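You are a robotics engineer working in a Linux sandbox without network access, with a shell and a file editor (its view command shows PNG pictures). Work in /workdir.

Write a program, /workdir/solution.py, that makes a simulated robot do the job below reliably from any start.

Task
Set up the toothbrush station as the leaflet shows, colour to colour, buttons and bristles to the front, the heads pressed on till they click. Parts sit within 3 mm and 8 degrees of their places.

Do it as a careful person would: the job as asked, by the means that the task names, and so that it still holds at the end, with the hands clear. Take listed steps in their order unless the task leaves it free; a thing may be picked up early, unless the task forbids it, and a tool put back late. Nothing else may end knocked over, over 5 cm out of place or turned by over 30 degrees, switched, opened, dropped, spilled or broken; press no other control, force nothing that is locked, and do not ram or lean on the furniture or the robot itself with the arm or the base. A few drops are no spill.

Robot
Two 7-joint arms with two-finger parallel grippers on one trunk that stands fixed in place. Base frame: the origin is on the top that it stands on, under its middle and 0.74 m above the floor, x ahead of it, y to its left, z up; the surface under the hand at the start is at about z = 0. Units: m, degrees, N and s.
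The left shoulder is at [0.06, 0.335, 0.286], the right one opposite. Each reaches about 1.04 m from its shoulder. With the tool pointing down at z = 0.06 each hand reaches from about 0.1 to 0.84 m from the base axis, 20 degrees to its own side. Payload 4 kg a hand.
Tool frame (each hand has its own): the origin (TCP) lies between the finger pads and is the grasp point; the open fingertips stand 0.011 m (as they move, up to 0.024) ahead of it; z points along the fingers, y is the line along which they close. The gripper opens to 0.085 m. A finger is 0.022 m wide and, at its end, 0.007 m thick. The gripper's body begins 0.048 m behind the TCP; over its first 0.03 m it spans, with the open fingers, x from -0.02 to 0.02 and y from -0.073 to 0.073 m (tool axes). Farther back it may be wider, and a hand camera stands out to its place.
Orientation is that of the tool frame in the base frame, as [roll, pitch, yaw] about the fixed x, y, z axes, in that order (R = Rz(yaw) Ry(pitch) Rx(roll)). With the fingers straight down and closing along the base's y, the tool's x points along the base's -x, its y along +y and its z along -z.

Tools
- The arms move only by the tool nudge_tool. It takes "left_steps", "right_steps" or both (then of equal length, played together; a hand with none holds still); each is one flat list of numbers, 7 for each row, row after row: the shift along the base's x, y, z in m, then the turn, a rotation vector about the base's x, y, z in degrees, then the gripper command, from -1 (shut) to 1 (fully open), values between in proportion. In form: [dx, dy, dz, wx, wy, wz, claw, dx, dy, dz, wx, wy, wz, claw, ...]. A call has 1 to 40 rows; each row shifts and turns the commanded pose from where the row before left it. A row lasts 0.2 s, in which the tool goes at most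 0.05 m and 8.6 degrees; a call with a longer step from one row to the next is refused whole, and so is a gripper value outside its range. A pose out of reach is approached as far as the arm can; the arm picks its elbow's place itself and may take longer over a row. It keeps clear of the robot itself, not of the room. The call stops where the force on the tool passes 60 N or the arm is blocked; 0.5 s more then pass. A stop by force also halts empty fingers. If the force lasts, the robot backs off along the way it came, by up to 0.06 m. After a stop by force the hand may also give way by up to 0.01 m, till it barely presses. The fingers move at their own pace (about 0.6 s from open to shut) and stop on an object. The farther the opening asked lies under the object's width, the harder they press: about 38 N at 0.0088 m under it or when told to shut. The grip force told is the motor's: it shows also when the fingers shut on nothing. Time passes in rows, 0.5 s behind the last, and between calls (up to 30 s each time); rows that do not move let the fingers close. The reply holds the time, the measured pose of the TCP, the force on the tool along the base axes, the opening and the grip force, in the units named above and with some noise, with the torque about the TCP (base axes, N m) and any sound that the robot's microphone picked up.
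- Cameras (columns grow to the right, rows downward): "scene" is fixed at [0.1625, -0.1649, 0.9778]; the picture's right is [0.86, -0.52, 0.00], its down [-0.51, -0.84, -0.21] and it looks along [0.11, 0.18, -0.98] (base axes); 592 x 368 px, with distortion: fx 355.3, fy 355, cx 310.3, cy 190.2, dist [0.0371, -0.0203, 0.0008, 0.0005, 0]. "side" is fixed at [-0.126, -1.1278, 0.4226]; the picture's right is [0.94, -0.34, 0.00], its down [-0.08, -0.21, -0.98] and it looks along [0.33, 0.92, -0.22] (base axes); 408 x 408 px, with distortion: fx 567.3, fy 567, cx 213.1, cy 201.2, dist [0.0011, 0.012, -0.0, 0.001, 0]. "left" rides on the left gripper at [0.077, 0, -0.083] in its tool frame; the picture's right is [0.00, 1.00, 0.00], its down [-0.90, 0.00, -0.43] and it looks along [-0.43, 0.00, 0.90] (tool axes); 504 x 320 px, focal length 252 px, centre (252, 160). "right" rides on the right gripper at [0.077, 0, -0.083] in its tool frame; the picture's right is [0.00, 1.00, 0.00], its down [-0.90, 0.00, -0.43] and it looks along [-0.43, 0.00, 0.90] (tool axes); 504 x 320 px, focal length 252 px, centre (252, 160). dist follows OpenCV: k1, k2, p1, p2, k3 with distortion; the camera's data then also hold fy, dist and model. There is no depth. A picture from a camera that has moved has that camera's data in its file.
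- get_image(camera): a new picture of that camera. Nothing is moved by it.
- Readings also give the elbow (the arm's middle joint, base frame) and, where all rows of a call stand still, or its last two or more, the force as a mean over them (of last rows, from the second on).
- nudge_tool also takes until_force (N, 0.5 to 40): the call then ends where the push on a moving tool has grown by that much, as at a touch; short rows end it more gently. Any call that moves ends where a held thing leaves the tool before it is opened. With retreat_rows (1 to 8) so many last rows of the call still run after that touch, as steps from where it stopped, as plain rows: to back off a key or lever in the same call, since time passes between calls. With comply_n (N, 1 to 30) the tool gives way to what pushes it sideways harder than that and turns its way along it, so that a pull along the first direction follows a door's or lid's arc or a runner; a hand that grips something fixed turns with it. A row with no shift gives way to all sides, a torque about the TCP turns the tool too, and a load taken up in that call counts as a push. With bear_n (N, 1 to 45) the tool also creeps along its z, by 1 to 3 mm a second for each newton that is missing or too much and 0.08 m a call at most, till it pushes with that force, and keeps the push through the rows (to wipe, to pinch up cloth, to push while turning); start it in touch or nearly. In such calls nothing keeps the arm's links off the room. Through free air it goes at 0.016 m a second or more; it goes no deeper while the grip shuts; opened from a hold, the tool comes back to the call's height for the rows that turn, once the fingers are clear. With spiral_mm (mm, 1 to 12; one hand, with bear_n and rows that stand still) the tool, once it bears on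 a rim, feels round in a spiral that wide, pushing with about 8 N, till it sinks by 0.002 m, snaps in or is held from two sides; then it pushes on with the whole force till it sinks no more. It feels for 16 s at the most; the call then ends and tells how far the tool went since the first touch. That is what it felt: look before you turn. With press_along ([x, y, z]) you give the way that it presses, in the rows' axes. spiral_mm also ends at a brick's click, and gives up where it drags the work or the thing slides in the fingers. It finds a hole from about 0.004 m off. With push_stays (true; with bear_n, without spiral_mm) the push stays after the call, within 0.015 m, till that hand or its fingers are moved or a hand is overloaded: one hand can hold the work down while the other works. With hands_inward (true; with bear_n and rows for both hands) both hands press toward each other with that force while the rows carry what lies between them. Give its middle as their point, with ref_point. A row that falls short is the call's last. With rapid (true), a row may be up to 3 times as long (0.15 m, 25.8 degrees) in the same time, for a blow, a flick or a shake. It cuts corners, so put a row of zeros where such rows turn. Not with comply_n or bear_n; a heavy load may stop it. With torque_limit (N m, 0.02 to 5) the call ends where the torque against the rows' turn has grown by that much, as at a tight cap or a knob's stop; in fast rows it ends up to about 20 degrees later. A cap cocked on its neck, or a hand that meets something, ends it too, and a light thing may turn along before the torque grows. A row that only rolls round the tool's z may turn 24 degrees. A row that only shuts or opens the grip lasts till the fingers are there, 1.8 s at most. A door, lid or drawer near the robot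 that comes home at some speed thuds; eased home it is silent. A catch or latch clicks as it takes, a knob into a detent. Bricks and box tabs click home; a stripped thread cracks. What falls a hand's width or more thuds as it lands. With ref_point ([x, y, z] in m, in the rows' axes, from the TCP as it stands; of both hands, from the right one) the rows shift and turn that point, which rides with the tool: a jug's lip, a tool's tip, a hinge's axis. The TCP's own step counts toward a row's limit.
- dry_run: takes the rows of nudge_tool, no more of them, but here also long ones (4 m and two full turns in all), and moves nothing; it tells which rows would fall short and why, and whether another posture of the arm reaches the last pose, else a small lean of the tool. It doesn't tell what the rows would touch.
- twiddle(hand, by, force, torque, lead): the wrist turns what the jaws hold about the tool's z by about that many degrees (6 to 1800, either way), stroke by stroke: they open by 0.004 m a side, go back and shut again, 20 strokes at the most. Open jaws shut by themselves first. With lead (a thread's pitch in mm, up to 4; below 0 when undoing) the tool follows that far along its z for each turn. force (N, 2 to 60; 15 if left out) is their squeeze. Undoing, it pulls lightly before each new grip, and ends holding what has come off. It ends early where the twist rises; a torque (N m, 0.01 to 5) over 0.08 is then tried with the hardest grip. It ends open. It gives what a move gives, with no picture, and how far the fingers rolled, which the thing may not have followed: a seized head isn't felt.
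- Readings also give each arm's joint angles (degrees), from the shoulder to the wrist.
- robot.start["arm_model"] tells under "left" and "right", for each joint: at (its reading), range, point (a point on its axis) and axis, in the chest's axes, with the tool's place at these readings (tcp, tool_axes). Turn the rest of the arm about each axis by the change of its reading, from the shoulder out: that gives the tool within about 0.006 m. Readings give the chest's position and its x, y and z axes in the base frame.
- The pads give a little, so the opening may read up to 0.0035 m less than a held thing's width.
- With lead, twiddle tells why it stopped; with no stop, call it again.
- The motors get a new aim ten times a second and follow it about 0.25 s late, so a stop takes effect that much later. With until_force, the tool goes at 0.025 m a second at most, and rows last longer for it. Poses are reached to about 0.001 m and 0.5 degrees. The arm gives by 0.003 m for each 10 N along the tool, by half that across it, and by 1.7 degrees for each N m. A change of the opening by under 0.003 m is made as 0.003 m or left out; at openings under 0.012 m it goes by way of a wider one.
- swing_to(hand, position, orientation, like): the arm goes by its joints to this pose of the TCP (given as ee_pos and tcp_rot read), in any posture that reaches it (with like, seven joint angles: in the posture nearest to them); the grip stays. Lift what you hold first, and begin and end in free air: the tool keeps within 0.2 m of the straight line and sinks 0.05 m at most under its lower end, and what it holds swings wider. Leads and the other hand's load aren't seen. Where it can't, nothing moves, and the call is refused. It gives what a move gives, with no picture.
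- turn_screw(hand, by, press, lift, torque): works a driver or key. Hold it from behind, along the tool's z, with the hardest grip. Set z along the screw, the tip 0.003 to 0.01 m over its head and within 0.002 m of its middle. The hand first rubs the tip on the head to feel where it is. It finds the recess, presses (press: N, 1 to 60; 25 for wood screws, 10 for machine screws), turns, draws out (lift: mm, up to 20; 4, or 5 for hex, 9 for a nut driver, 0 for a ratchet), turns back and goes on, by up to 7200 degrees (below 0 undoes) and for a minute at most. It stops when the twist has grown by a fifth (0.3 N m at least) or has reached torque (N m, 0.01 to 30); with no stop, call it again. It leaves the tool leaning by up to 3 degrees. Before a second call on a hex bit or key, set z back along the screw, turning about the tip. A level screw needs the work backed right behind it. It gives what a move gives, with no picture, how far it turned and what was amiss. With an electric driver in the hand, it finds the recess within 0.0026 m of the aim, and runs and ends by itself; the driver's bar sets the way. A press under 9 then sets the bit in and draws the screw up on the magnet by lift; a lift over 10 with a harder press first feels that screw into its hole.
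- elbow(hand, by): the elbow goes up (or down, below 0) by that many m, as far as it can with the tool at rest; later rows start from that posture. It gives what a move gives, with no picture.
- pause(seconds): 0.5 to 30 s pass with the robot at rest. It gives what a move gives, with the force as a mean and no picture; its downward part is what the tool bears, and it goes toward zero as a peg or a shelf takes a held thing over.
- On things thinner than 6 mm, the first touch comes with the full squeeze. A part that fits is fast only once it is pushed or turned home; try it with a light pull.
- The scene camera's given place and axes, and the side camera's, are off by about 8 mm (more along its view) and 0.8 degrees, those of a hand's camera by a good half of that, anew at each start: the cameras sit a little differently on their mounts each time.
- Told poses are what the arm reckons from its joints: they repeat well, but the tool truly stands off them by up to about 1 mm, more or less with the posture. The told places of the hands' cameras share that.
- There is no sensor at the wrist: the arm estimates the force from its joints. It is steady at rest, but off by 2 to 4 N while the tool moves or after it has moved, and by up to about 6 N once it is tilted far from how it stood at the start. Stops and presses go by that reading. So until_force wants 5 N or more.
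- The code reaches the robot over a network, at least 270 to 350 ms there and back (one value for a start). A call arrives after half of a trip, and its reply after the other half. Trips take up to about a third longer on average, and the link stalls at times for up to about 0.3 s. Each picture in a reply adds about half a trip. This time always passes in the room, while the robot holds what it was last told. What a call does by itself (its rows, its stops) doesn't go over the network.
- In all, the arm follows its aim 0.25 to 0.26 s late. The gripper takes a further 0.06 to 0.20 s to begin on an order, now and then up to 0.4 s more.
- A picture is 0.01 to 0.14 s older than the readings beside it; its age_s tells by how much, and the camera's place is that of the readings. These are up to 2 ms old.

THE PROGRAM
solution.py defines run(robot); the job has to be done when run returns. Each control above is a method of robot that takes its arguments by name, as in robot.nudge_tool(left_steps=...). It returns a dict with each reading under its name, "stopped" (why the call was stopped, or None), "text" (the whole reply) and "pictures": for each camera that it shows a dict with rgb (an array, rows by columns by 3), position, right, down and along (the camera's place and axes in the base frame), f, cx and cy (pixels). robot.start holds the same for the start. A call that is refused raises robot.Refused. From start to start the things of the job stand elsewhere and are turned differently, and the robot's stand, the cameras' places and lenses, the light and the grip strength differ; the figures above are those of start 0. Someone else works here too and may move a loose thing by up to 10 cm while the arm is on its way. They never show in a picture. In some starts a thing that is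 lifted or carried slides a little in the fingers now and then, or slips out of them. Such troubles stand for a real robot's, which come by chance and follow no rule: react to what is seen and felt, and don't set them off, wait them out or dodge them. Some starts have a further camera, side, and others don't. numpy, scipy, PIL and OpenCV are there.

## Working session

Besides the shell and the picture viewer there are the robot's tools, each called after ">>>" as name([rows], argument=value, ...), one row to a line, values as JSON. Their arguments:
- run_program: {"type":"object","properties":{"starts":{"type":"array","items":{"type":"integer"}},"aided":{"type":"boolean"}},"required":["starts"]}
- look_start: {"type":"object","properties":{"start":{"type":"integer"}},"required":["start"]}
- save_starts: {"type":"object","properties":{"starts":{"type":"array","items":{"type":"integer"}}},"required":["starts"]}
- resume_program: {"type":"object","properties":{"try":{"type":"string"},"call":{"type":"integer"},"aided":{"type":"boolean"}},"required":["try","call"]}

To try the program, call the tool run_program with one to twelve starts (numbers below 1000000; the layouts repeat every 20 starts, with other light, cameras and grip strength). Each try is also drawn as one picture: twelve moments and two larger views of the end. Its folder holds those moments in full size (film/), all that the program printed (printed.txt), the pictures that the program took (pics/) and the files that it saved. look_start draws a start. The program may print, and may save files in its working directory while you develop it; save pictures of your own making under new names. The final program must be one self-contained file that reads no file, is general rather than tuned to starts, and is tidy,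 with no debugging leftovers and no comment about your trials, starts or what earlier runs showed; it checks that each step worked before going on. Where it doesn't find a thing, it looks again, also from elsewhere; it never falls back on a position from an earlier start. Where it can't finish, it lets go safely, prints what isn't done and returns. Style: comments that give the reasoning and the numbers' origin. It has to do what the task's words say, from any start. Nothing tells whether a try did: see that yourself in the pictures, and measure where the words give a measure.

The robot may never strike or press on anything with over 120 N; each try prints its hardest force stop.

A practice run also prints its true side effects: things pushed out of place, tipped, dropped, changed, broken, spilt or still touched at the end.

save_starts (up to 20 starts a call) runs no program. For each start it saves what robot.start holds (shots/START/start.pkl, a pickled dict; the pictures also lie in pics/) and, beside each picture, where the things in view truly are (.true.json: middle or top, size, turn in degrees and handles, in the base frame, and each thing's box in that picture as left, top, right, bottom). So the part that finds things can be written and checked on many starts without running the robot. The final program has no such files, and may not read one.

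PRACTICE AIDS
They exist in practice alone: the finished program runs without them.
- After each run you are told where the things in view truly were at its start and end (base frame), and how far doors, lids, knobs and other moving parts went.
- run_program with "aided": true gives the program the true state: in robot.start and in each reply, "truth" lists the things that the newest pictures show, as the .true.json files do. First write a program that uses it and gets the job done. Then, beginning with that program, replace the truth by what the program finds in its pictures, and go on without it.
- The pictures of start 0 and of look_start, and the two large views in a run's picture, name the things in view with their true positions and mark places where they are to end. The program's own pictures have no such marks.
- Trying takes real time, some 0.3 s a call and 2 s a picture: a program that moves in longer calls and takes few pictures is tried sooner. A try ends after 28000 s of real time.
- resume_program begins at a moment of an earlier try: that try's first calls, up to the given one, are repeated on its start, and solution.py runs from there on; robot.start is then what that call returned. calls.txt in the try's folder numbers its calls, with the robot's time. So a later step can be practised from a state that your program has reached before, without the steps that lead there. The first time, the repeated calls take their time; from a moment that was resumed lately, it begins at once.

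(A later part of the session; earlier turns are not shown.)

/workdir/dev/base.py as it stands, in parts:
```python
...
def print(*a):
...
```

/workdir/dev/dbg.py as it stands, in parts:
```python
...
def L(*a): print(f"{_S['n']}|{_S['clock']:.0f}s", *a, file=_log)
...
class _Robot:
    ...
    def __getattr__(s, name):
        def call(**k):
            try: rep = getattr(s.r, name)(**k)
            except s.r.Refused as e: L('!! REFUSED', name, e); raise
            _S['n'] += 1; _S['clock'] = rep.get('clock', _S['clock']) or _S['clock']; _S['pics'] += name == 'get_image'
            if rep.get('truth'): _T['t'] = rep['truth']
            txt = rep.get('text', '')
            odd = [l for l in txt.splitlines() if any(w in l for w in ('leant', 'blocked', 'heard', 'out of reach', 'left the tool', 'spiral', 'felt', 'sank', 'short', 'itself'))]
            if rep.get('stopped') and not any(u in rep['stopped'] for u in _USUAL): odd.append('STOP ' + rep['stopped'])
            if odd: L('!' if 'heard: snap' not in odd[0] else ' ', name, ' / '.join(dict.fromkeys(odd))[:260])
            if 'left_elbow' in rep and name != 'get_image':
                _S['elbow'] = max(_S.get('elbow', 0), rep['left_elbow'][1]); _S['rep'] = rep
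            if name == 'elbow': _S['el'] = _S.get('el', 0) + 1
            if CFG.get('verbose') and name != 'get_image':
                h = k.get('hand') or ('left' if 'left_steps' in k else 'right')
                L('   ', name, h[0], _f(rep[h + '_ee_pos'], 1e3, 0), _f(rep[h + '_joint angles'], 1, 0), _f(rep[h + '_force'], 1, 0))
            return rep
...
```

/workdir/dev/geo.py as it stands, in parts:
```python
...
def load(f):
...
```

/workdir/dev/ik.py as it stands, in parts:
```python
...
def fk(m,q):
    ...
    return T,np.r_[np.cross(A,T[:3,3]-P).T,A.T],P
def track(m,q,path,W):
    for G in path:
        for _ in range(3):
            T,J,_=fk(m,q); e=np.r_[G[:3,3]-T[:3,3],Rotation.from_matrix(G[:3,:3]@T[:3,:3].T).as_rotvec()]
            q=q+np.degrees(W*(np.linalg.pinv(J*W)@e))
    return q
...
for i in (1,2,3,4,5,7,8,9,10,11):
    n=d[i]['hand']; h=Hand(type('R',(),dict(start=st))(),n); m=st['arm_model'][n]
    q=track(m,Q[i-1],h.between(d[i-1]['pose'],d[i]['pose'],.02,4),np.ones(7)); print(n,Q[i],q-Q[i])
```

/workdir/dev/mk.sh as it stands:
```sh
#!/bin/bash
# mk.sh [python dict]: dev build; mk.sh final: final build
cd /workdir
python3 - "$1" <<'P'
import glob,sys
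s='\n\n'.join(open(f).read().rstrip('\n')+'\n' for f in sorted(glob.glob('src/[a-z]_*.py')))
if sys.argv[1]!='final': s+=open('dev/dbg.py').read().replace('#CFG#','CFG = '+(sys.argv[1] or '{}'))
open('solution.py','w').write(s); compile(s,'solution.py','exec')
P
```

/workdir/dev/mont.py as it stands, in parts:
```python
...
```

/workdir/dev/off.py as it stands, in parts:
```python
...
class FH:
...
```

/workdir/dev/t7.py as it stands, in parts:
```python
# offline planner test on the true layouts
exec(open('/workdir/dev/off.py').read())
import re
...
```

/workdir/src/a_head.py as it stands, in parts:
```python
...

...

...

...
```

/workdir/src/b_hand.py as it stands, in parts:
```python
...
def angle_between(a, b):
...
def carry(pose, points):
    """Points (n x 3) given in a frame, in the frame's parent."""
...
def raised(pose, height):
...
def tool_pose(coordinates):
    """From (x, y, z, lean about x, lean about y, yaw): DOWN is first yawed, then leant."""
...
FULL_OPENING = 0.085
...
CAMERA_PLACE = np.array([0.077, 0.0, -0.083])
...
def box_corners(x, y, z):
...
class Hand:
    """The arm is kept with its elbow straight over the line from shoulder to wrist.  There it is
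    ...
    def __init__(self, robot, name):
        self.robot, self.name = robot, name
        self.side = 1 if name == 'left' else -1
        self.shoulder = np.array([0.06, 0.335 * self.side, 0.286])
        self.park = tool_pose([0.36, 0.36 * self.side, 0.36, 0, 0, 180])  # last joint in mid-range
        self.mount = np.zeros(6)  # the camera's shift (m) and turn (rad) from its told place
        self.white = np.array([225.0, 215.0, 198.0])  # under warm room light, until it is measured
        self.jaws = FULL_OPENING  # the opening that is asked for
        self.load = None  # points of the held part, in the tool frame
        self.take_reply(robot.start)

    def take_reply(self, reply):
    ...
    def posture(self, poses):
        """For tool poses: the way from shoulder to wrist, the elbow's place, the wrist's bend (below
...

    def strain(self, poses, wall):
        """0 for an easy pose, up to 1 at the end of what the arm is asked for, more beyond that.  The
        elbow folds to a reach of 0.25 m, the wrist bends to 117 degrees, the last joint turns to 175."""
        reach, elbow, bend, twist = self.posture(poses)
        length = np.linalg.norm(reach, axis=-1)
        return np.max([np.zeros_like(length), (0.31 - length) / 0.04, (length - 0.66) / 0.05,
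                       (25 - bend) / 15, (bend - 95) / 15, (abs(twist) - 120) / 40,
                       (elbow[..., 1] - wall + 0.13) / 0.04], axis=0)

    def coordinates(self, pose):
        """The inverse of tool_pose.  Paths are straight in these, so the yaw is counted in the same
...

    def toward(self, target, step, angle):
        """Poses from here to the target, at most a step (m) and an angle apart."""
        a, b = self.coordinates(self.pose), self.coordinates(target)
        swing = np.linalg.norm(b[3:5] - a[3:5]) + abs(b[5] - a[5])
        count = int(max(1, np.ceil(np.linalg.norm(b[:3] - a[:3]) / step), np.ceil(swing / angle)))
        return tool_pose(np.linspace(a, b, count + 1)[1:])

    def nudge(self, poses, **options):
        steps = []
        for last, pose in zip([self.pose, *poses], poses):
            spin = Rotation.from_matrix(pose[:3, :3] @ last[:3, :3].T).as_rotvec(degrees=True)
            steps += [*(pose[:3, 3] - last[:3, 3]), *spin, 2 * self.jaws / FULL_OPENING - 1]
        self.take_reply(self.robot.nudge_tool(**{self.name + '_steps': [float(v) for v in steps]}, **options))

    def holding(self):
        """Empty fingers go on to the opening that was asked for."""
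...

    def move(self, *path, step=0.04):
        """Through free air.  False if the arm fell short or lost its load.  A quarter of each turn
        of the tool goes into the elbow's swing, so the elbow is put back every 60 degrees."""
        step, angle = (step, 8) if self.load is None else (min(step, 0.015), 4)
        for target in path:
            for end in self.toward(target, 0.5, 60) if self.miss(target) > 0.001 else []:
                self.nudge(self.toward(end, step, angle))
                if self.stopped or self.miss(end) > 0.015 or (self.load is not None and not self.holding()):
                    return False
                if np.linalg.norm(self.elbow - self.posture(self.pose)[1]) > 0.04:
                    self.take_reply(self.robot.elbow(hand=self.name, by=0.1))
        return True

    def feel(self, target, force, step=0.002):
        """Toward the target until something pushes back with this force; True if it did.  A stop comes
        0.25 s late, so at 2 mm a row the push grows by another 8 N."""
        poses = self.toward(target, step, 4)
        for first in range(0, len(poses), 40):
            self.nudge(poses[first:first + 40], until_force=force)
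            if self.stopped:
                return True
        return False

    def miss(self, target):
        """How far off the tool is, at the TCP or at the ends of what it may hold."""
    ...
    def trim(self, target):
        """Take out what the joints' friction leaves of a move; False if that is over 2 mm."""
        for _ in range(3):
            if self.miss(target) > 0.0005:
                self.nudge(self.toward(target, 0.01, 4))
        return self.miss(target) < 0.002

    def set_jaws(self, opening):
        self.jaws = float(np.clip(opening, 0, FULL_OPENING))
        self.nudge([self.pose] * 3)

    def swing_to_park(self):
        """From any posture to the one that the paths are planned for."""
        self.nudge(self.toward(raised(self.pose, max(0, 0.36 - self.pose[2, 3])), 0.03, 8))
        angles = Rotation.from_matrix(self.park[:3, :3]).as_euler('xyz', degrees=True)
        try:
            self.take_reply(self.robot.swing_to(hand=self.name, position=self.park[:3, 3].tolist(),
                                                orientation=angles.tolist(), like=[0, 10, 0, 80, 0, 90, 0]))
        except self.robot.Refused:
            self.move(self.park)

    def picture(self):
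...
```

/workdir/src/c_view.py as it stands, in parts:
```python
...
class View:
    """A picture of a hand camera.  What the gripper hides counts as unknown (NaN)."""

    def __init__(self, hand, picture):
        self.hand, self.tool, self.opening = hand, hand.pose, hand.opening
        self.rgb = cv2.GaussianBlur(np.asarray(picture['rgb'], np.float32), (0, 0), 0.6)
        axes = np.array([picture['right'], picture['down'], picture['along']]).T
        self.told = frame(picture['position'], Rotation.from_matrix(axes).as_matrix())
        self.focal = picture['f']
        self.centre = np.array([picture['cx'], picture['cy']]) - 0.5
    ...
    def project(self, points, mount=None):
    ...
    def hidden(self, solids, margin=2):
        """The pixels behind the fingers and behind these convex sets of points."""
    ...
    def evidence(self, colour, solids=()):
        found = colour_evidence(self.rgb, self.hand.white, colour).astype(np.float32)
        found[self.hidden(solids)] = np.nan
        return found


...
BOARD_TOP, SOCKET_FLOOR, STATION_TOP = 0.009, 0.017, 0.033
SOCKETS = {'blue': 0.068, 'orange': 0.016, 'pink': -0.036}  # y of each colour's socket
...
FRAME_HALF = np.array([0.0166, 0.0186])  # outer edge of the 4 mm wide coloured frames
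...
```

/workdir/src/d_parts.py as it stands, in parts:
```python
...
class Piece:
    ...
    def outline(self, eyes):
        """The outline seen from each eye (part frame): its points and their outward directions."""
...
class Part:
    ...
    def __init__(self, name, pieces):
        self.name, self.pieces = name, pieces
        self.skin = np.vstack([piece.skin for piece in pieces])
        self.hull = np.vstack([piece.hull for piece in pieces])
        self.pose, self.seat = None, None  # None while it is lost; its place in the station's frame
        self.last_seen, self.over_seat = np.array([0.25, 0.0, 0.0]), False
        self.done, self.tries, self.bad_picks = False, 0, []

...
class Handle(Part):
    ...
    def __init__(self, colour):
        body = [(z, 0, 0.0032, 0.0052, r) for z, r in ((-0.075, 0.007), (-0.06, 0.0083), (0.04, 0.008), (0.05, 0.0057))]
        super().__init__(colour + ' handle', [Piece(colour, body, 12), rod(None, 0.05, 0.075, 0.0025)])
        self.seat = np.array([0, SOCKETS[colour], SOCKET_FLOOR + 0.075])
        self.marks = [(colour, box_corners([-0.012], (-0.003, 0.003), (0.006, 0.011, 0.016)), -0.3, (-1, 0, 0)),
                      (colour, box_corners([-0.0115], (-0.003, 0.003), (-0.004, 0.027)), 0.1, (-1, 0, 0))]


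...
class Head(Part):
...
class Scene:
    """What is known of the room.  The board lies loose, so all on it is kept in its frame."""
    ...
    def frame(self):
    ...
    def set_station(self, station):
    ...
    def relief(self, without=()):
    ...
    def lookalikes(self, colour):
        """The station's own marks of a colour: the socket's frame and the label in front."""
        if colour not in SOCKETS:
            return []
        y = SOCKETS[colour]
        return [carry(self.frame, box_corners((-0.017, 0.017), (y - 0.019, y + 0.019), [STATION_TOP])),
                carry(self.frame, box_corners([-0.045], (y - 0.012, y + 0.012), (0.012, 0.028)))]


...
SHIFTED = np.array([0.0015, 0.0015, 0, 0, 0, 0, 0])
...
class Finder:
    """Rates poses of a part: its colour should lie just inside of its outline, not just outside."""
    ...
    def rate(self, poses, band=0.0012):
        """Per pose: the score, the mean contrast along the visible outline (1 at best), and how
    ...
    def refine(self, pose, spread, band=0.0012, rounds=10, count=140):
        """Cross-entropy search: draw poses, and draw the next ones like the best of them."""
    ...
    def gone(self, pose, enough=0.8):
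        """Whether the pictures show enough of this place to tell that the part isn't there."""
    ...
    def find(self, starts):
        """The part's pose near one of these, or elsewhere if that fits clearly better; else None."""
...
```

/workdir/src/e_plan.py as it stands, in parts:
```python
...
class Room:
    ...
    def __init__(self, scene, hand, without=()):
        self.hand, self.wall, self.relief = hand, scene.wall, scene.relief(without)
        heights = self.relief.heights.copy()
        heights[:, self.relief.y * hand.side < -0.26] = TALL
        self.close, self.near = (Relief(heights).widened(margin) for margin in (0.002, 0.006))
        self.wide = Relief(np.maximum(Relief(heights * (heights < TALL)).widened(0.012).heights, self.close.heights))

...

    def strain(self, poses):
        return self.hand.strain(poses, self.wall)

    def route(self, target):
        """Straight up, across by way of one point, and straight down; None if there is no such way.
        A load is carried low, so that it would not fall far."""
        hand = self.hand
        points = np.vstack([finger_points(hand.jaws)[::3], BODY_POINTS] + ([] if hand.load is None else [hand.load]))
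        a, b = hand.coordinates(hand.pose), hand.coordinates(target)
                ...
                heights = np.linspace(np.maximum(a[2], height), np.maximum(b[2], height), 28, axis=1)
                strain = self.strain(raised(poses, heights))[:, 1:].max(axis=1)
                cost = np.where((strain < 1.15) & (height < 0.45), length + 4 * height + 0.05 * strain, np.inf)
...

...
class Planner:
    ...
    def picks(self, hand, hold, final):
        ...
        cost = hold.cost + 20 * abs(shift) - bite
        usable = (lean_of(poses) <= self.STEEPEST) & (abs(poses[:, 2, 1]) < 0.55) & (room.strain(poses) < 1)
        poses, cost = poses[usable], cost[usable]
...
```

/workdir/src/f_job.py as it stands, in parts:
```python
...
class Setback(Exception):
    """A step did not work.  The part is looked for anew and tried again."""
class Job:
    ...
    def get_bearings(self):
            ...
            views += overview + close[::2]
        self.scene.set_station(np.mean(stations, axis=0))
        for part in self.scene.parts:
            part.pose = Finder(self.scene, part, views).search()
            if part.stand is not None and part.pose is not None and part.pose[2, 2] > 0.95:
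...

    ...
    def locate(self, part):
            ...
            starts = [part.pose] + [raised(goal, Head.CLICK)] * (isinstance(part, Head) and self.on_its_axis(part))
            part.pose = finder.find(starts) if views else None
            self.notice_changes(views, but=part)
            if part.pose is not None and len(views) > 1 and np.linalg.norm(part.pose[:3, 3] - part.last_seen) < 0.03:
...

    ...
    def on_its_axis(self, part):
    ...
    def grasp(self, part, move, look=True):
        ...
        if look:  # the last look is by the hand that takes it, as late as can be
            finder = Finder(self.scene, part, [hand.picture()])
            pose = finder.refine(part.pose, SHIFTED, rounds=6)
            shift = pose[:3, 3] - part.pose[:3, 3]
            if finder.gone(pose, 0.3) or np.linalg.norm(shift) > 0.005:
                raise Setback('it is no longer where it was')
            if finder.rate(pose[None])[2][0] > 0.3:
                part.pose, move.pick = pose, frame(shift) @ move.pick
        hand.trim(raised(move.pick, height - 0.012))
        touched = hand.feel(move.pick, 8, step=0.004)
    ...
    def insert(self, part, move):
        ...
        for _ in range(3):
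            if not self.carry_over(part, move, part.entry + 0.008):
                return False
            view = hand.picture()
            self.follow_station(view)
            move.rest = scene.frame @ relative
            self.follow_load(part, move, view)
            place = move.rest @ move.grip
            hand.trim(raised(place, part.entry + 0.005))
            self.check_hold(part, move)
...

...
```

```bash
cd /workdir; wc -l src/*; grep -v '|[0-9]*s     ' runs/013_start0/log.txt | cut -c1-200; grep -B1 -A0 ' elbow ' runs/013_start0/log.txt | head -12
```

```text
   18 src/a_head.py
  273 src/b_hand.py
  178 src/c_view.py
  428 src/d_parts.py
  238 src/e_plan.py
  360 src/f_job.py
 1495 total
6|22s ! elbow right hand out of reach, approached as far as the arm can: row 1
9|27s ! elbow right hand out of reach, approached as far as the arm can: row 1
12|32s ! elbow right hand out of reach, approached as far as the arm can: row 1
14|36s ! elbow right hand out of reach, approached as far as the arm can: row 1
17|41s ! elbow right hand out of reach, approached as far as the arm can: row 1
19|45s ! elbow right hand out of reach, approached as far as the arm can: row 1
22|49s ! elbow right hand out of reach, approached as far as the arm can: row 1
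24|53s ! elbow right hand out of reach, approached as far as the arm can: row 1
27|57s ! elbow right hand out of reach, approached as far as the arm can: row 1
29|61s ! elbow right hand out of reach, approached as far as the arm can: row 1
36|73s ! elbow left hand out of reach, approached as far as the arm can: row 1
39|78s ! elbow left hand out of reach, approached as far as the arm can: row 1
42|82s ! elbow left hand out of reach, approached as far as the arm can: row 1
44|86s ! elbow left hand out of reach, approached as far as the arm can: row 1
47|91s ! elbow left hand out of reach, approached as far as the arm can: row 1
49|94s ! elbow left hand out of reach, approached as far as the arm can: row 1
52|98s ! elbow left hand out of reach, approached as far as the arm can: row 1
54|102s ! elbow left hand out of reach, approached as far as the arm can: row 1
57|106s ! elbow left hand out of reach, approached as far as the arm can: row 1
59|110s ! elbow left hand out of reach, approached as far as the arm can: row 1
60|110s bearings True [ 0.29944495 -0.06979149  0.02538985] [-4.4 1.5 1.4 -12.4 2.9 -4.9][196 187 170] [1.2 0.2 5.4 6.7 3.5 -5.4][216 206 190]
60|110s   first pink handle [370 155 84] t0 y3 err[-0.2 0.2 0.0] true t0 y-90.0
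60|110s   first orange handle [369 220 84] t0 y172 err[-0.7 -0.5 -0.0] true t0 y-90.0
60|110s   first blue handle [370 90 84] t0 y-5 err[-0.3 -0.2 0.0] true t0 y-90.0
60|110s   first pink ring [201 -131 16] t20 err[-0.2 0.1 1.7] true t0 y56.0
60|110s   first orange ring [194 -71 15] t25 err[-0.1 -0.2 1.2] true t0 y-56.0
60|110s   first blue ring [153 85 6] t22 err[-0.0 0.1 1.1] true t180 y-23.0
60|110s   first HEAD pink handle [365 -235 44] t0 y-2 err[-0.6 -0.3 -0.0] true t0 y-90.0
60|110s   first HEAD orange handle [365 -295 44] t0 y-1 err[-0.4 0.1 0.0] true t0 y-90.0
60|110s   first HEAD blue handle [366 -355 44] t0 y1 err[0.1 0.3 -0.0] true t0 y-90.0
60|110s   first sand timer [247 -215 47] t0 err[-0.3 0.4 -0.0] true t0 y74.0
62|137s ! elbow left hand out of reach, approached as far as the arm can: row 1
67|144s ! elbow left hand out of reach, approached as far as the arm can: row 1
69|147s ! elbow left hand out of reach, approached as far as the arm can: row 1
71|152s ! elbow left hand out of reach, approached as far as the arm can: row 1
73|153s find pink handle l [370 155 84] t0 y1 err[-0.4 -0.2 0.0] true t0 y-90.0 c0.97 v1.5
73|153s plan l hold0 final lean 0>0 yaw 181 cost -0.0 stop 0
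77|162s ! elbow left hand out of reach, approached as far as the arm can: row 1
79|165s ! elbow left hand out of reach, approached as far as the arm can: row 1
89|179s grasp w27.2 F33 [369 155 84] t0 y1 err[-0.6 0.1 0.0] true t0 y-90.0
91|183s ! elbow left hand out of reach, approached as far as the arm can: row 1
93|186s ! elbow left hand out of reach, approached as far as the arm can: row 1
95|191s ! elbow left hand out of reach, approached as far as the arm can: row 1
97|194s ! elbow left hand out of reach, approached as far as the arm can: row 1
98|194s load [300 -106 116] t0 y-0 err[-0.4 0.1 0.1] true t0 y-91.0  S [300.1 -69.9] 0.4
102|202s insert off [-0.4 -0.0 0.2] F [-1 0 1]
105|207s ! elbow left hand out of reach, approached as far as the arm can: row 1
107|209s ! elbow left hand out of reach, approached as far as the arm can: row 1
109|213s ! elbow left hand out of reach, approached as far as the arm can: row 1
111|217s ! elbow left hand out of reach, approached as far as the arm can: row 1
113|221s ! elbow left hand out of reach, approached as far as the arm can: row 1
115|223s ! elbow left hand out of reach, approached as far as the arm can: row 1
119|230s ! elbow left hand out of reach, approached as far as the arm can: row 1
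121|234s ! elbow left hand out of reach, approached as far as the arm can: row 1
123|238s ! elbow left hand out of reach, approached as far as the arm can: row 1
125|239s find pink handle l [300 -107 92] t0 y1 err[0.4 -0.6 0.0] true t0 y-90.0 c0.99 v1.0
127|247s ! elbow left hand out of reach, approached as far as the arm can: row 1
131|253s ! elbow left hand out of reach, approached as far as the arm can: row 1
133|257s ! elbow left hand out of reach, approached as far as the arm can: row 1
135|259s find orange handle l [370 220 84] t0 y-2 err[-0.4 0.2 0.0] true t0 y-90.0 c0.92 v1.5
135|259s plan l hold0 final lean 0>0 yaw 178 cost -0.0 stop 0
138|266s ! elbow left hand out of reach, approached as far as the arm can: row 1
140|270s ! elbow left hand out of reach, approached as far as the arm can: row 1
150|284s grasp w27.5 F35 [370 220 84] t0 y-2 err[0.1 0.4 0.0] true t0 y-90.0
152|288s ! elbow left hand out of reach, approached as far as the arm can: row 1
154|291s ! elbow left hand out of reach, approached as far as the arm can: row 1
156|296s ! elbow left hand out of reach, approached as far as the arm can: row 1
158|299s ! elbow left hand out of reach, approached as far as the arm can: row 1
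159|299s load [300 -53 116] t0 y1 err[-0.2 0.7 0.1] true t0 y-88.0  S [300.2 -69.5] 0.3
163|306s insert off [-0.0 0.1 0.0] F [0 0 2]
166|311s ! elbow left hand out of reach, approached as far as the arm can: row 1
168|314s ! elbow left hand out of reach, approached as far as the arm can: row 1
170|318s ! elbow left hand out of reach, approached as far as the arm can: row 1
172|322s ! elbow left hand out of reach, approached as far as the arm can: row 1
174|326s ! elbow left hand out of reach, approached as far as the arm can: row 1
176|329s ! elbow left hand out of reach, approached as far as the arm can: row 1
180|335s ! elbow left hand out of reach, approached as far as the arm can: row 1
182|340s ! elbow left hand out of reach, approached as far as the arm can: row 1
184|343s ! elbow left hand out of reach, approached as far as the arm can: row 1
186|345s find orange handle l [300 -54 92] t0 y1 err[0.4 -0.2 0.0] true t0 y-89.0 c0.99 v1.1
188|351s ! elbow left hand out of reach, approached as far as the arm can: row 1
190|355s ! elbow left hand out of reach, approached as far as the arm can: row 1
192|358s ! elbow left hand out of reach, approached as far as the arm can: row 1
194|361s ! elbow left hand out of reach, approached as far as the arm can: row 1
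198|367s ! elbow left hand out of reach, approached as far as the arm can: row 1
200|371s ! elbow left hand out of reach, approached as far as the arm can: row 1
202|373s find blue handle l [370 90 84] t0 y5 err[-0.2 -0.5 0.0] true t0 y-90.0 c0.97 v1.5
202|373s plan l hold0 final lean 0>0 yaw 185 cost -0.0 stop 0
205|381s ! elbow left hand out of reach, approached as far as the arm can: row 1
207|385s ! elbow left hand out of reach, approached as far as the arm can: row 1
216|398s grasp w27.9 F36 [369 90 84] t0 y5 err[-1.4 -0.3 0.0] true t0 y-90.0
218|402s ! elbow left hand out of reach, approached as far as the arm can: row 1
220|405s ! elbow left hand out of reach, approached as far as the arm can: row 1
222|408s ! elbow left hand out of reach, approached as far as the arm can: row 1
224|410s ! elbow left hand out of reach, approached as far as the arm can: row 1
225|410s load [300 -2 116] t0 y0 err[-1.2 0.4 0.1] true t0 y-94.0  S [300.2 -69.5] 0.3
228|425s ! nudge_tool stopped in row 2 (left hand): it sank and bears again, or is held from two sides; the commanded pose is now the measured one / STOP stopped in row 2 (left hand): it sank and bear
228|425s insert off [-2.8 -2.5 0.1] F [0 2 1]
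231|430s ! elbow left hand out of reach, approached as far as the arm can: row 1
233|432s ! elbow left hand out of reach, approached as far as the arm can: row 1
235|437s ! elbow left hand out of reach, approached as far as the arm can: row 1
237|440s ! elbow left hand out of reach, approached as far as the arm can: row 1
239|444s ! elbow left hand out of reach, approached as far as the arm can: row 1
241|446s ! elbow left hand out of reach, approached as far as the arm can: row 1
245|453s ! elbow left hand out of reach, approached as far as the arm can: row 1
247|457s ! elbow left hand out of reach, approached as far as the arm can: row 1
249|458s find blue handle l [300 -2 92] t0 y9 err[0.0 -0.2 0.0] true t0 y-90.0 c0.93 v1.2
251|464s ! elbow left hand out of reach, approached as far as the arm can: row 1
253|467s ! elbow left hand out of reach, approached as far as the arm can: row 1
257|473s ! elbow left hand out of reach, approached as far as the arm can: row 1
259|477s ! elbow left hand out of reach, approached as far as the arm can: row 1
261|481s ! elbow left hand out of reach, approached as far as the arm can: row 1
263|482s find pink ring l [201 -131 13] t0 err[-0.2 -0.2 -0.5] true t0 y56.0 c1.00 v2.0
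263|482s plan l hold0 final lean 0>0 yaw 105 cost -0.0 stop 0
266|491s ! elbow left hand out of reach, approached as far as the arm can: row 1
268|496s ! elbow left hand out of reach, approached as far as the arm can: row 1
270|498s ! elbow left hand out of reach, approached as far as the arm can: row 1
279|510s grasp w18.7 F34 [202 -131 13] t0 err[-0.4 -0.2 -0.5] true t0 y56.0
281|515s ! elbow left hand out of reach, approached as far as the arm can: row 1
283|519s ! elbow left hand out of reach, approached as far as the arm can: row 1
285|522s ! elbow left hand out of reach, approached as far as the arm can: row 1
286|522s load [300 -106 179] t0 err[-0.5 0.1 -0.0] true t0 y56.0  S [300.2 -69.5] 0.3
290|531s insert off [0.5 -0.1 0.1] F [1 2 1]
293|535s ! elbow left hand out of reach, approached as far as the arm can: row 1
295|538s ! elbow left hand out of reach, approached as far as the arm can: row 1
297|541s ! elbow left hand out of reach, approached as far as the arm can: row 1
299|544s ! elbow left hand out of reach, approached as far as the arm can: row 1
303|551s ! elbow left hand out of reach, approached as far as the arm can: row 1
305|555s ! elbow left hand out of reach, approached as far as the arm can: row 1
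307|559s ! elbow left hand out of reach, approached as far as the arm can: row 1
309|560s find orange ring l [194 -71 13] t4 err[0.0 -0.2 -1.4] true t0 y-56.0 c1.00 v2.0
309|560s plan l hold0 final lean 4>0 yaw 77 cost 0.3 stop 0
312|568s ! elbow left hand out of reach, approached as far as the arm can: row 1
314|572s ! elbow left hand out of reach, approached as far as the arm can: row 1
316|576s ! elbow left hand out of reach, approached as far as the arm can: row 1
318|578s ! elbow left hand out of reach, approached as far as the arm can: row 1
324|586s grasp w18.7 F38 [194 -71 13] t4 err[0.4 0.3 -1.4] true t0 y-56.0
326|591s ! elbow left hand out of reach, approached as far as the arm can: row 1
328|595s ! elbow left hand out of reach, approached as far as the arm can: row 1
330|598s ! elbow left hand out of reach, approached as far as the arm can: row 1
332|601s ! elbow left hand out of reach, approached as far as the arm can: row 1
333|601s load [300 -54 180] t0 err[0.0 0.1 -1.4] true t4 y-57.0  S [300.2 -69.5] 0.3
337|610s insert off [0.3 0.4 -0.8] F [2 1 1]
340|614s ! elbow left hand out of reach, approached as far as the arm can: row 1
342|617s ! elbow left hand out of reach, approached as far as the arm can: row 1
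344|620s ! elbow left hand out of reach, approached as far as the arm can: row 1
346|624s ! elbow left hand out of reach, approached as far as the arm can: row 1
350|630s ! elbow left hand out of reach, approached as far as the arm can: row 1
352|634s ! elbow left hand out of reach, approached as far as the arm can: row 1
354|638s ! elbow left hand out of reach, approached as far as the arm can: row 1
356|642s ! elbow left hand out of reach, approached as far as the arm can: row 1
358|644s find blue ring l [153 85 4] t0 err[-0.2 0.2 -0.5] true t180 y-23.0 c0.89 v2.0
358|644s plan r hold0 final lean 0>0 yaw 186 cost 0.3 stop 0
364|659s ! elbow right hand out of reach, approached as far as the arm can: row 1
366|663s ! elbow right hand out of reach, approached as far as the arm can: row 1
372|671s grasp w18.0 F29 [150 85 4] t0 err[-3.1 0.0 -0.5] true t180 y-22.0
374|676s ! elbow right hand out of reach, approached as far as the arm can: row 1
376|681s ! elbow right hand out of reach, approached as far as the arm can: row 1
378|684s ! elbow right hand out of reach, approached as far as the arm can: row 1
379|684s load [300 -2 180] t0 err[-3.4 0.4 -0.1] true t180 y-28.0  S [300.2 -69.5] 0.3
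381|691s insert off [0.5 -0.1 -0.0] F [-1 1 3]
384|695s ! elbow right hand out of reach, approached as far as the arm can: row 1
386|698s ! elbow right hand out of reach, approached as far as the arm can: row 1
388|701s ! elbow right hand out of reach, approached as far as the arm can: row 1
390|705s ! elbow right hand out of reach, approached as far as the arm can: row 1
393|710s ! elbow right hand out of reach, approached as far as the arm can: row 1
397|715s ! elbow right hand out of reach, approached as far as the arm can: row 1
399|719s ! elbow right hand out of reach, approached as far as the arm can: row 1
401|722s ! elbow right hand out of reach, approached as far as the arm can: row 1
403|726s ! elbow right hand out of reach, approached as far as the arm can: row 1
405|729s ! elbow right hand out of reach, approached as far as the arm can: row 1
407|730s !! CRASH Traceback (most recent call last):
  File "solution.py", line 1600, in run
    try: _run(_Robot(robot))
         ~~~~^^^^^^^^^^^^^^^
  File "solution.py", line 1496, in run
    missing = job.run()
  File "solution.py", line 1490, in run
    self.complete(part)
    ~~~~~~~~~~~~~^^^^^^
  File "solution.py", line 1479, in complete
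    self.advance(part)
    ~~~~~~~~~~~~^^^^^^
  File "solution.py", line 1449, in advance
    if not self.locate(part):
           ~~~~~~~~~~~^^^^^^
  File "solution.py", line 1281, in locate
    starts = [part.pose] + [raised(goal, Head.CLICK)] * (isinstance(part, Head) and self.on_its_axis(part))
                           ~~~~~~~~~~~~~~~~~~~~~~~~~~~^~~~~~~~~~~~~~~~~~~~~~~~~~~~~~~~~~~~~~~~~~~~~~~~~~~~~
TypeError: can't multiply sequence by non-int of type 'numpy.bool'

407|730s end pics 44 elbows 126 max elbow y-wall -0.187 real 524s cpu 50
5|20s     nudge_tool r [275 -280 321] [-23 -26 -22 122 -11 68 5] [-1 1 2]
6|22s ! elbow right hand out of reach, approached as far as the arm can: row 1
6|22s     elbow r [275 -280 321] [-14 -25 -17 122 -7 67 -2] [-2 1 2]
8|25s     nudge_tool r [276 -50 322] [-45 -17 -88 103 -6 67 -43] [-1 2 1]
9|27s ! elbow right hand out of reach, approached as far as the arm can: row 1
9|27s     elbow r [276 -50 322] [-53 -6 -107 103 7 66 -57] [-0 2 2]
11|30s     nudge_tool r [289 -112 258] [-62 -9 -98 114 -6 58 -78] [-0 1 2]
12|32s ! elbow right hand out of reach, approached as far as the arm can: row 1
12|32s     elbow r [289 -112 258] [-75 -4 -117 114 1 58 -85] [-1 1 -0]
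13|35s     nudge_tool r [302 -173 192] [-95 -15 -113 122 -17 54 -95] [-0 0 2]
14|36s ! elbow right hand out of reach, approached as far as the arm can: row 1
14|36s     elbow r [302 -173 192] [-102 -12 -123 122 -13 52 -100] [1 1 1]
```

```bash
cd /workdir; cat > dev/t8.py <<'E'
exec(open('/workdir/dev/off.py').read())
import re
st=pickle.load(open('/workdir/shots/0/start.pkl','rb'))
src=open('/workdir/dev/ik.py').read(); exec(src[src.index('def fk'):src.index('def track')])
H={n[0]:Hand(type('R',(),dict(start=st))(),n) for n in('left','right')}
for h in H.values():
    T,J,P=fk(st['arm_model'][h.name],np.array(st[h.name+'_joint angles'])); print(P*1e3,h.elbow*1e3,h.posture(h.pose)[1]*1e3) if h.side>0 else 0
out=[]
for l in open('/workdir/runs/013_start0/log.txt'):
    m=re.match(r'(\d+)\|\d+s     (\w+) (\w) \[(.*?)\] \[(.*?)\]',l)
    if m:
        h=H[m[3]]; q=np.array(m[5].split(),float); T,J,P=fk(st['arm_model'][h.name],q); r,e,b,t=h.posture(T)
        out.append(f"{m[1]}{m[2][0]} d{np.round((P[3]-e)*1e3).astype(int)} tw{t:.0f}/{q[6]:.0f}")
print(' | '.join(out[:60]))
E
python3 dev/t8.py; ls runs/013_start0/pics | tr '\n' ' '
```

```text
[[ 60.   330.   157.4 ]
 [ 60.2  335.4  285.7 ]
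 [142.33 338.05 479.57]
 [220.16 329.5  674.84]
 [367.4  188.7  630.16]
 [444.07 119.55 606.73]
 [444.02 119.5  439.23]] [221.  329.  675.1] [178.75 268.23 684.35]
1n d[38 55 -8] tw-151/140 | 2s d[ 0 -1 -1] tw-5/6 | 3n d[ 39 -75 -11] tw158/144 | 4s d[0 3 0] tw5/7 | 5n d[-24 134 -12] tw-23/5 | 6e d[-22 102  -7] tw-24/-2 | 8n d[-106   74  -20] tw-70/-43 | 9e d[-46  27  -3] tw-69/-57 | 11n d[-52  55  -7] tw-96/-78 | 12e d[-30  27  -2] tw-95/-85 | 13n d[-48  91 -13] tw-120/-95 | 14e d[-39  70  -8] tw-120/-100 | 16n d[-45  65  -8] tw-82/-63 | 17e d[-29  38  -2] tw-81/-69 | 18n d[-44  53  -6] tw-39/-23 | 19e d[-24  28  -1] tw-39/-30 | 21n d[-45  41  -4] tw-3/11 | 22e d[-16  14   1] tw-4/2 | 23n d[-40  27  -2] tw35/46 | 24e d[-40  27  -2] tw35/46 | 26n d[-53  40  -5] tw81/97 | 27e d[-24  17   0] tw81/89 | 28n d[-35  29  -2] tw129/141 | 29e d[-35  29  -2] tw129/141 | 31n d[-23  29  -1] tw96/105 | 32n d[-1  1  0] tw66/67 | 33n d[  2 -14  -1] tw36/35 | 34n d[ 1 16  0] tw4/8 | 35n d[-25 -96  -7] tw25/-4 | 36e d[-23 -90  -6] tw24/-4 | 38n d[-90 -62 -14] tw69/-46 | 39e d[-75 -47  -9] tw69/-50 | 41n d[-112 -111  -34] tw98/-63 | 42e d[-65 -50  -8] tw98/-79 | 43n d[-87 -93 -24] tw125/-96 | 44e d[-53 -52  -7] tw126/-108 | 46n d[-55 -48  -7] tw84/-67 | 47e d[-41 -34  -3] tw84/-71 | 48n d[-66 -54 -12] tw41/-23 | 49e d[-52 -40  -6] tw41/-27 | 51n d[-67 -44 -11] tw3/14 | 52e d[-53 -33  -6] tw2/11 | 53n d[-68 -37 -11] tw-38/54 | 54e d[-56 -29  -6] tw-38/51 | 56n d[-71 -40 -10] tw-85/102 | 57e d[-57 -31  -6] tw-84/98 | 58n d[-59 -34  -6] tw-130/146 | 59e d[-30 -17   0] tw-130/139 | 61n d[-56 -51  -7] tw-97/115 | 62e d[-30 -25  -1] tw-96/106 | 63n d[-30 -25  -1] tw-97/107 | 64n d[-30 -25  -1] tw-97/107 | 66n d[-52 -60  -8] tw-76/94 | 67e d[-33 -36  -2] tw-76/87 | 68n d[-50 -73 -11] tw-51/70 | 69e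 d[-36 -49  -5] tw-51/64 | 70n d[-47 -80 -14] tw-24/43 | 71e d[-13 -20   1] tw-24/30 | 72n d[-13 -20   1] tw-24/30 | 74n d[-13 -20   1] tw-24/30
000_left.json 000_left.png 000_right.json 000_right.png 000_scene.json 000_scene.png 000_side.json 000_side.png 009_right.json 009_right.png 013_right.json 013_right.png 020_right.json 020_right.png 026_right.json 026_right.png 032_right.json 032_right.png 039_right.json 039_right.png 048_left.json 048_left.png 052_left.json 052_left.png 058_left.json 058_left.png 064_left.json 064_left.png 071_left.json 071_left.png 077_left.json 077_left.png 083_left.json 083_left.png 093_left.json 093_left.png 102_left.json 102_left.png 122_left.json 122_left.png 144_left.json 144_left.png 153_left.json 153_left.png 158_left.json 158_left.png 165_left.json 165_left.png 172_left.json 172_left.png 191_left.json 191_left.png 212_left.json 212_left.png 221_left.json 221_left.png 232_left.json 232_left.png 238_left.json 238_left.png 245_left.json 245_left.png 263_left.json 263_left.png 283_left.json 283_left.png 289_left.json 289_left.png 295_left.json 295_left.png 304_left.json 304_left.png 313_left.json 313_left.png 328_left.json 328_left.png 344_left.json 344_left.png 353_left.json 353_left.png 363_left.json 363_left.png 378_left.json 378_left.png 394_left.json 394_left.png 404_left.json 404_left.png 414_right.json 414_right.png 427_right.json 427_right.png 443_right.json 443_right.png 456_right.json 456_right.png 
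```

```bash
cd /workdir; P=runs/013_start0/pics; python3 dev/mont.py 3 1 $P/414_right.png $P/245_left.png $P/263_left.png $P/427_right.png $P/083_left.png $P/456_right.png
```

```text
(no output)
```

View /workdir/dev/m.png

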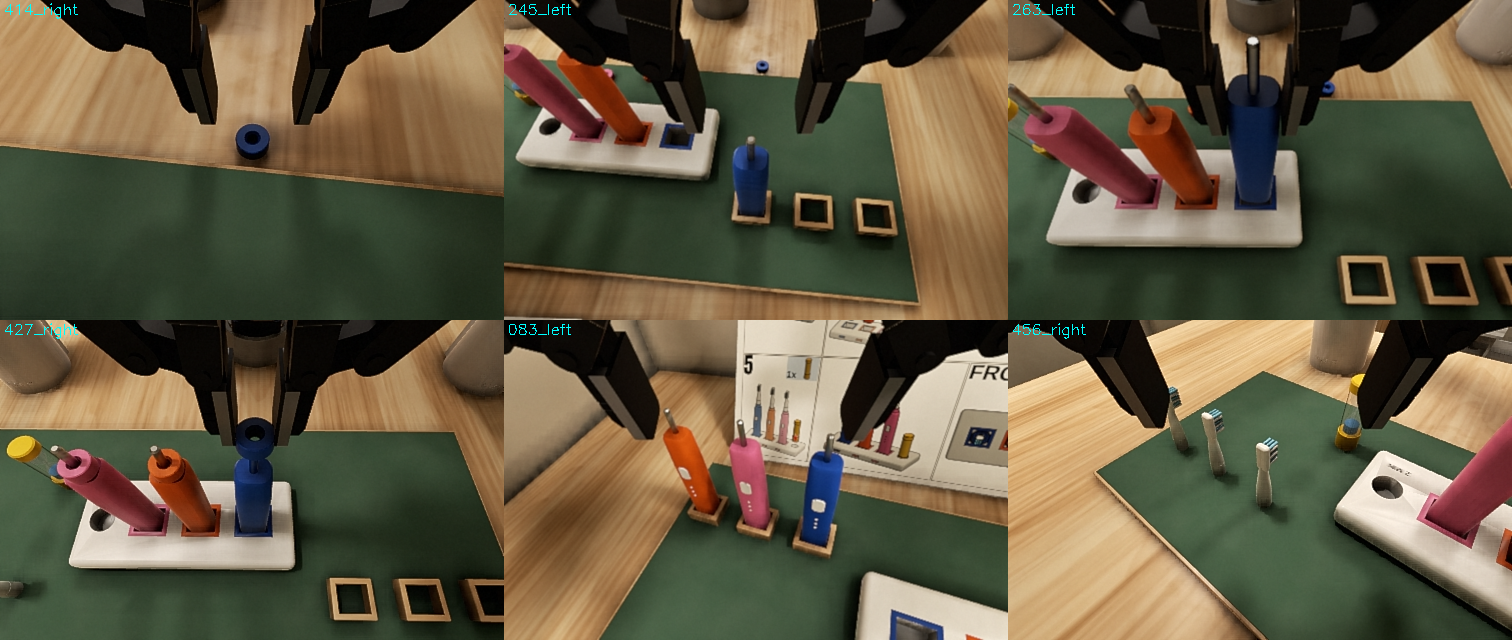

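```bash
cd /workdir; cat > dev/k.py <<'E'
exec(open('/workdir/dev/off.py').read())
import json
def unpack(d):
    h=FH(d['hand']); h.mount,h.white,h.pose,h.opening=d['mount'],d['white'],d['tool'],d['opening']
    v=View(h,dict(rgb=d['rgb'],right=d['told'][:3,0],down=d['told'][:3,1],along=d['told'][:3,2],position=d['told'][:3,3],f=d['focal'],cx=d['centre'][0]+.5,cy=d['centre'][1]+.5)); v.raw=d['rgb']; return v
def scene_of(k):
    sc=Scene(); sc.set_station(k['station']); sc.stands=k['stands']
    for p,q in zip(sc.parts,k['poses']): p.pose=q
    return sc,[p for p in sc.parts if p.name==k['part']][0]
def draw(v,part,pose,sc=None,col=None,r=50,z=4):
    im=np.ascontiguousarray(v.raw[...,::-1]).astype(np.uint8)
    if col: e=v.evidence(col); im=np.dstack([np.where(np.isnan(e),c,np.clip(e,0,1)*255) for c in(90,0,0)]).astype(np.uint8)
    c=v.project(pose[None,:3,3])[0].round().astype(int); im=cv2.copyMakeBorder(im,r,r,r,r,0); c=np.clip(c,0,[503,319])
    im=cv2.resize(im[c[1]:c[1]+2*r,c[0]:c[0]+2*r],None,fx=z,fy=z,interpolation=cv2.INTER_NEAREST)
    eye=carry(np.linalg.inv(pose),v.eye[None])
    for pc in part.pieces:
        if pc.colour:
            for u in v.project(carry(pose,pc.outline(eye)[0][0])): cv2.circle(im,tuple(((u-c+r+.5)*z).round().astype(int).tolist()),2,(0,0,255),-1)
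    return im
def from_pic(f,mount,white,opening):
    j=json.load(open(f+'.json')); j['rgb']=cv2.imread(f+'.png')[...,::-1]; h=FH('x'); h.mount,h.white,h.opening=mount,white,opening
    cam=frame(j['position'],np.array([j['right'],j['down'],j['along']]).T); h.pose=cam@np.linalg.inv(frame(CAMERA_PLACE,np.array([[0,1,0],[-.9026,0,-.4305],[-.4305,0,.9026]]).T))
    v=View(h,j); v.raw=j['rgb']; return v
E
cat > /tmp/t.py <<'E'
exec(open('/workdir/dev/k.py').read())
K=pickle.load(open('/workdir/runs/013_start0/keep.pkl','rb'))
k=[k for k in K if k['kind']=='load' and k['part']=='blue ring'][0]; d=k['view']
v=from_pic('/workdir/runs/013_start0/pics/414_right',d['mount'],d['white'],.0365); sc,p=scene_of(k); pose=frame([.153,.085,.0045])
k2=[k for k in K if k['kind']=='find' and k['part']=='blue handle'][0]; d2=k2['views'][0]
v2=from_pic('/workdir/runs/013_start0/pics/245_left',d2['mount'],d2['white'],.045); sc2,p2=scene_of(k2); pose2=frame([.37,.09,.084])
cv2.imwrite('/workdir/dev/m.png',np.hstack([draw(v,p,pose,r=30,z=6),draw(v,p,pose,col='blue',r=30,z=6),draw(v2,p2,pose2,r=60,z=3),draw(v2,p2,pose2,col='blue',r=60,z=3)]))
u=v.project(pose[None,:3,3])[0].round().astype(int); print(v.rgb[u[1]+4:u[1]+22:2,u[0]].round())
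E
python3 /tmp/t.py
```

```text
[[  1.   0.   1.]
 [  0.   0.   1.]
 [  1.   1.   7.]
 [  1.   4.  18.]
 [ 36.  45.  71.]
 [ 43.  53.  85.]
 [ 44.  53.  85.]
 [ 69.  63.  74.]
 [145. 117.  93.]]
```

View /workdir/dev/m.png

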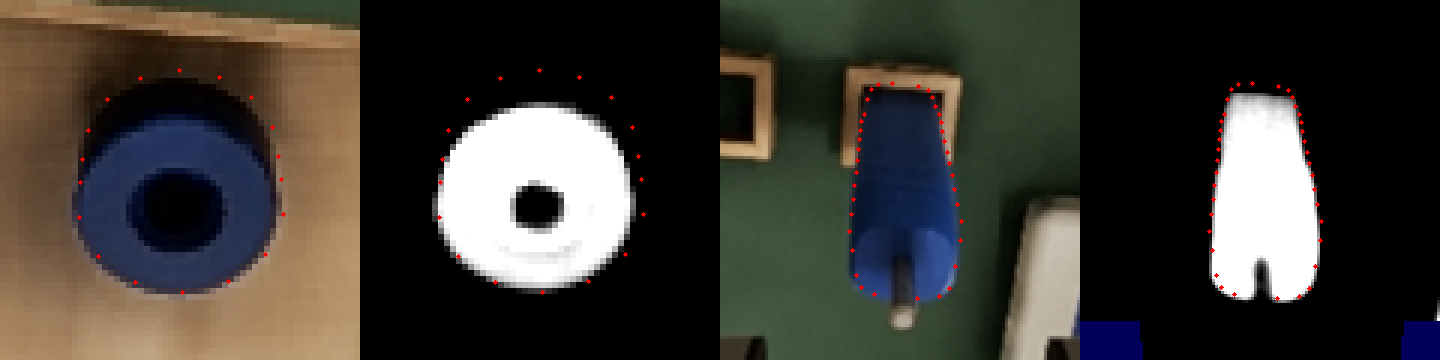

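```bash
cd /workdir; cat > dev/ed.py <<'E'
def sub(f,*pairs):
    f='/workdir/src/'+f if '/' not in f else f; s=open(f).read()
    for a,b in zip(pairs[::2],pairs[1::2]):
        assert s.count(a)==1,(s.count(a),a[:80]); s=s.replace(a,b)
    open(f,'w').write(s)
def span(f,a,b,new):
    f='/workdir/src/'+f if '/' not in f else f; s=open(f).read(); i=s.index(a); j=s.index(b,i) if b else len(s)
    open(f,'w').write(s[:i]+new+s[j:])
E
python3 - <<'E'
exec(open('/workdir/dev/ed.py').read())
span('b_hand.py','    def toward(self','    def nudge(','''    def between(self, start, end, step, angle):
        """Poses from just after start to end, at most a step (m) and an angle apart."""
        a, b = self.coordinates(start), self.coordinates(end)
        swing = np.linalg.norm(b[3:5] - a[3:5]) + abs(b[5] - a[5])
        count = int(max(1, np.ceil(np.linalg.norm(b[:3] - a[:3]) / step), np.ceil(swing / angle)))
        return list(tool_pose(np.linspace(a, b, count + 1)[1:]))

''')
span('b_hand.py','    def move(self','    def feel(','''    def move(self, *path, step=0.045):
        """Through free air; False if the arm fell short or lost its load.  A quarter of each turn of
        the tool goes into a swing of the elbow, which is put back after 160 degrees, or after 30 if
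        it is near the wall."""
        step, angle = (step, 8.3) if self.load is None else (min(step, 0.02), 5)
        poses = []
        for start, end in zip([self.pose, *path], path):
            if not np.allclose(start, end, atol=0.0005):  # a still row keeps the corner from being cut
                poses += [end] * 0 + self.between(start, end, step, angle) + [end]
        while len(poses) > 1:
            near_wall = self.elbow[1] > self.wall - 0.2
            turned = np.cumsum([angle_between(a[:3, 1], b[:3, 1]) for a, b in zip([self.pose, *poses], poses)])
            count = min(40, np.sum(turned < (30 if near_wall else 160)), len(poses) - 1)
            self.nudge(poses[:count])
            poses = poses[count - 1:] if count < len(poses) - 1 else [poses[count - 1]]
            if self.stopped or self.miss(poses[0]) > 0.012 or (self.load is not None and not self.holding()):
                return False
            swing = self.elbow - self.posture(self.pose)[1]
            if np.linalg.norm(swing) > 0.15 or (swing[1] > 0.03 and self.elbow[1] > self.wall - 0.14):
                self.take_reply(self.robot.elbow(hand=self.name, by=0.1))
        return True

''')
sub('b_hand.py',"poses += [end] * 0 + self","poses += self",
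"poses = self.toward(target, step, 4)","poses = self.between(self.pose, target, step, 4)",
"self.nudge(self.toward(target, 0.01, 4))","self.nudge(self.between(self.pose, target, 0.01, 4))",
"self.nudge(self.toward(raised(self.pose, max(0, 0.36 - self.pose[2, 3])), 0.03, 8))","self.nudge(self.between(self.pose, raised(self.pose, max(0, 0.36 - self.pose[2, 3])), 0.03, 8))",
"def strain(self, poses, wall):","def strain(self, poses):","(elbow[..., 1] - wall + 0.13) / 0.04","(elbow[..., 1] - self.wall + 0.15) / 0.04",
"        self.jaws = FULL_OPENING  #","        self.wall = 0.47  # y of the wall on the left: as near as it may be, until the station is found\n        self.jaws = FULL_OPENING  #",
"self.nudge([self.pose] * 3)","self.nudge([self.pose] * 2)")
s=open('/workdir/src/e_plan.py').read()
s=s.replace('''    def strain(self, poses):
        return self.hand.strain(poses, self.wall)

''','').replace("self.hand, self.wall, self.relief = hand, scene.wall, scene.relief(without)","self.hand, self.relief = hand, scene.relief(without)").replace('self.strain(','self.hand.strain(').replace('room.strain(','room.hand.strain(')
open('/workdir/src/e_plan.py','w').write(s)
sub('c_view.py','''        found[self.hidden(solids)] = np.nan
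''','''        black = cv2.erode(self.rgb.max(axis=2), np.ones((3, 3))) < 14
        found[self.hidden(solids) | (black & (colour != 'hole'))] = np.nan
''','What the gripper hides counts as unknown (NaN).','What is hidden, or black in shade, counts as unknown (NaN).')
sub('d_parts.py','(0.05, 0.0057))','(0.0505, 0.0065))',
'''        y = SOCKETS[colour]
        return [carry(self.frame, box_corners((-0.017, 0.017), (y - 0.019, y + 0.019), [STATION_TOP])),
                carry(self.frame, box_corners([-0.045], (y - 0.012, y + 0.012), (0.012, 0.028)))]
''','''        x, y = FRAME_HALF
        strips = [box_corners(*ranges, [STATION_TOP]) for side in (-1, 1) for ranges in
                  (((side * x, side * (x - 0.004)), (-y, y)), ((-x, x), (side * y, side * (y - 0.004))))]
        label = box_corners([-0.045], (-0.012, 0.012), (0.012, 0.028))
        return [carry(self.frame, corners + [0, SOCKETS[colour], 0]) for corners in strips + [label]]
''')
sub('f_job.py',"            starts = [part.pose] + [raised(goal, Head.CLICK)] * (isinstance(part, Head) and self.on_its_axis(part))\n",
"""            starts = [part.pose]
            if isinstance(part, Head) and self.on_its_axis(part):
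                starts.append(raised(goal, Head.CLICK))
""",
"            part.pose = finder.find(starts) if views else None\n","            part.pose, part.views = finder.find(starts) if views else None, views\n",
'''            finder = Finder(self.scene, part, [hand.picture()])
            pose = finder.refine(part.pose, SHIFTED, rounds=6)
            shift = pose[:3, 3] - part.pose[:3, 3]
            if finder.gone(pose, 0.3) or np.linalg.norm(shift) > 0.005:
                raise Setback('it is no longer where it was')
            if finder.rate(pose[None])[2][0] > 0.3:
                part.pose, move.pick = pose, frame(shift) @ move.pick
''','''            view = hand.picture()
            if Finder(self.scene, part, [view]).gone(part.pose, 0.3):
                raise Setback('it is no longer where it was')
            pose = Finder(self.scene, part, part.views + [view] * 2).refine(part.pose, SHIFTED, rounds=6)
            part.pose, move.pick = pose, frame(pose[:3, 3] - part.pose[:3, 3]) @ move.pick
''',
"part.entry + 0.008):","part.entry + 0.02):",
"        self.scene.set_station(np.mean(stations, axis=0))\n","        self.scene.set_station(np.mean(stations, axis=0))\n        self.hands[0].wall = self.scene.wall\n")
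sub('d_parts.py',"self.last_seen, self.over_seat = np.array([0.25, 0.0, 0.0]), False","self.last_seen, self.views, self.over_seat = np.array([0.25, 0.0, 0.0]), [], False")
sub('/workdir/dev/dbg.py',"            if odd: L(","            if odd and name != 'elbow': L(")
E
grep -n "while len(poses) > 1" -A8 src/b_hand.py >/dev/null; dev/mk.sh "dict(keep=1)"
```

```text
(no output)
```

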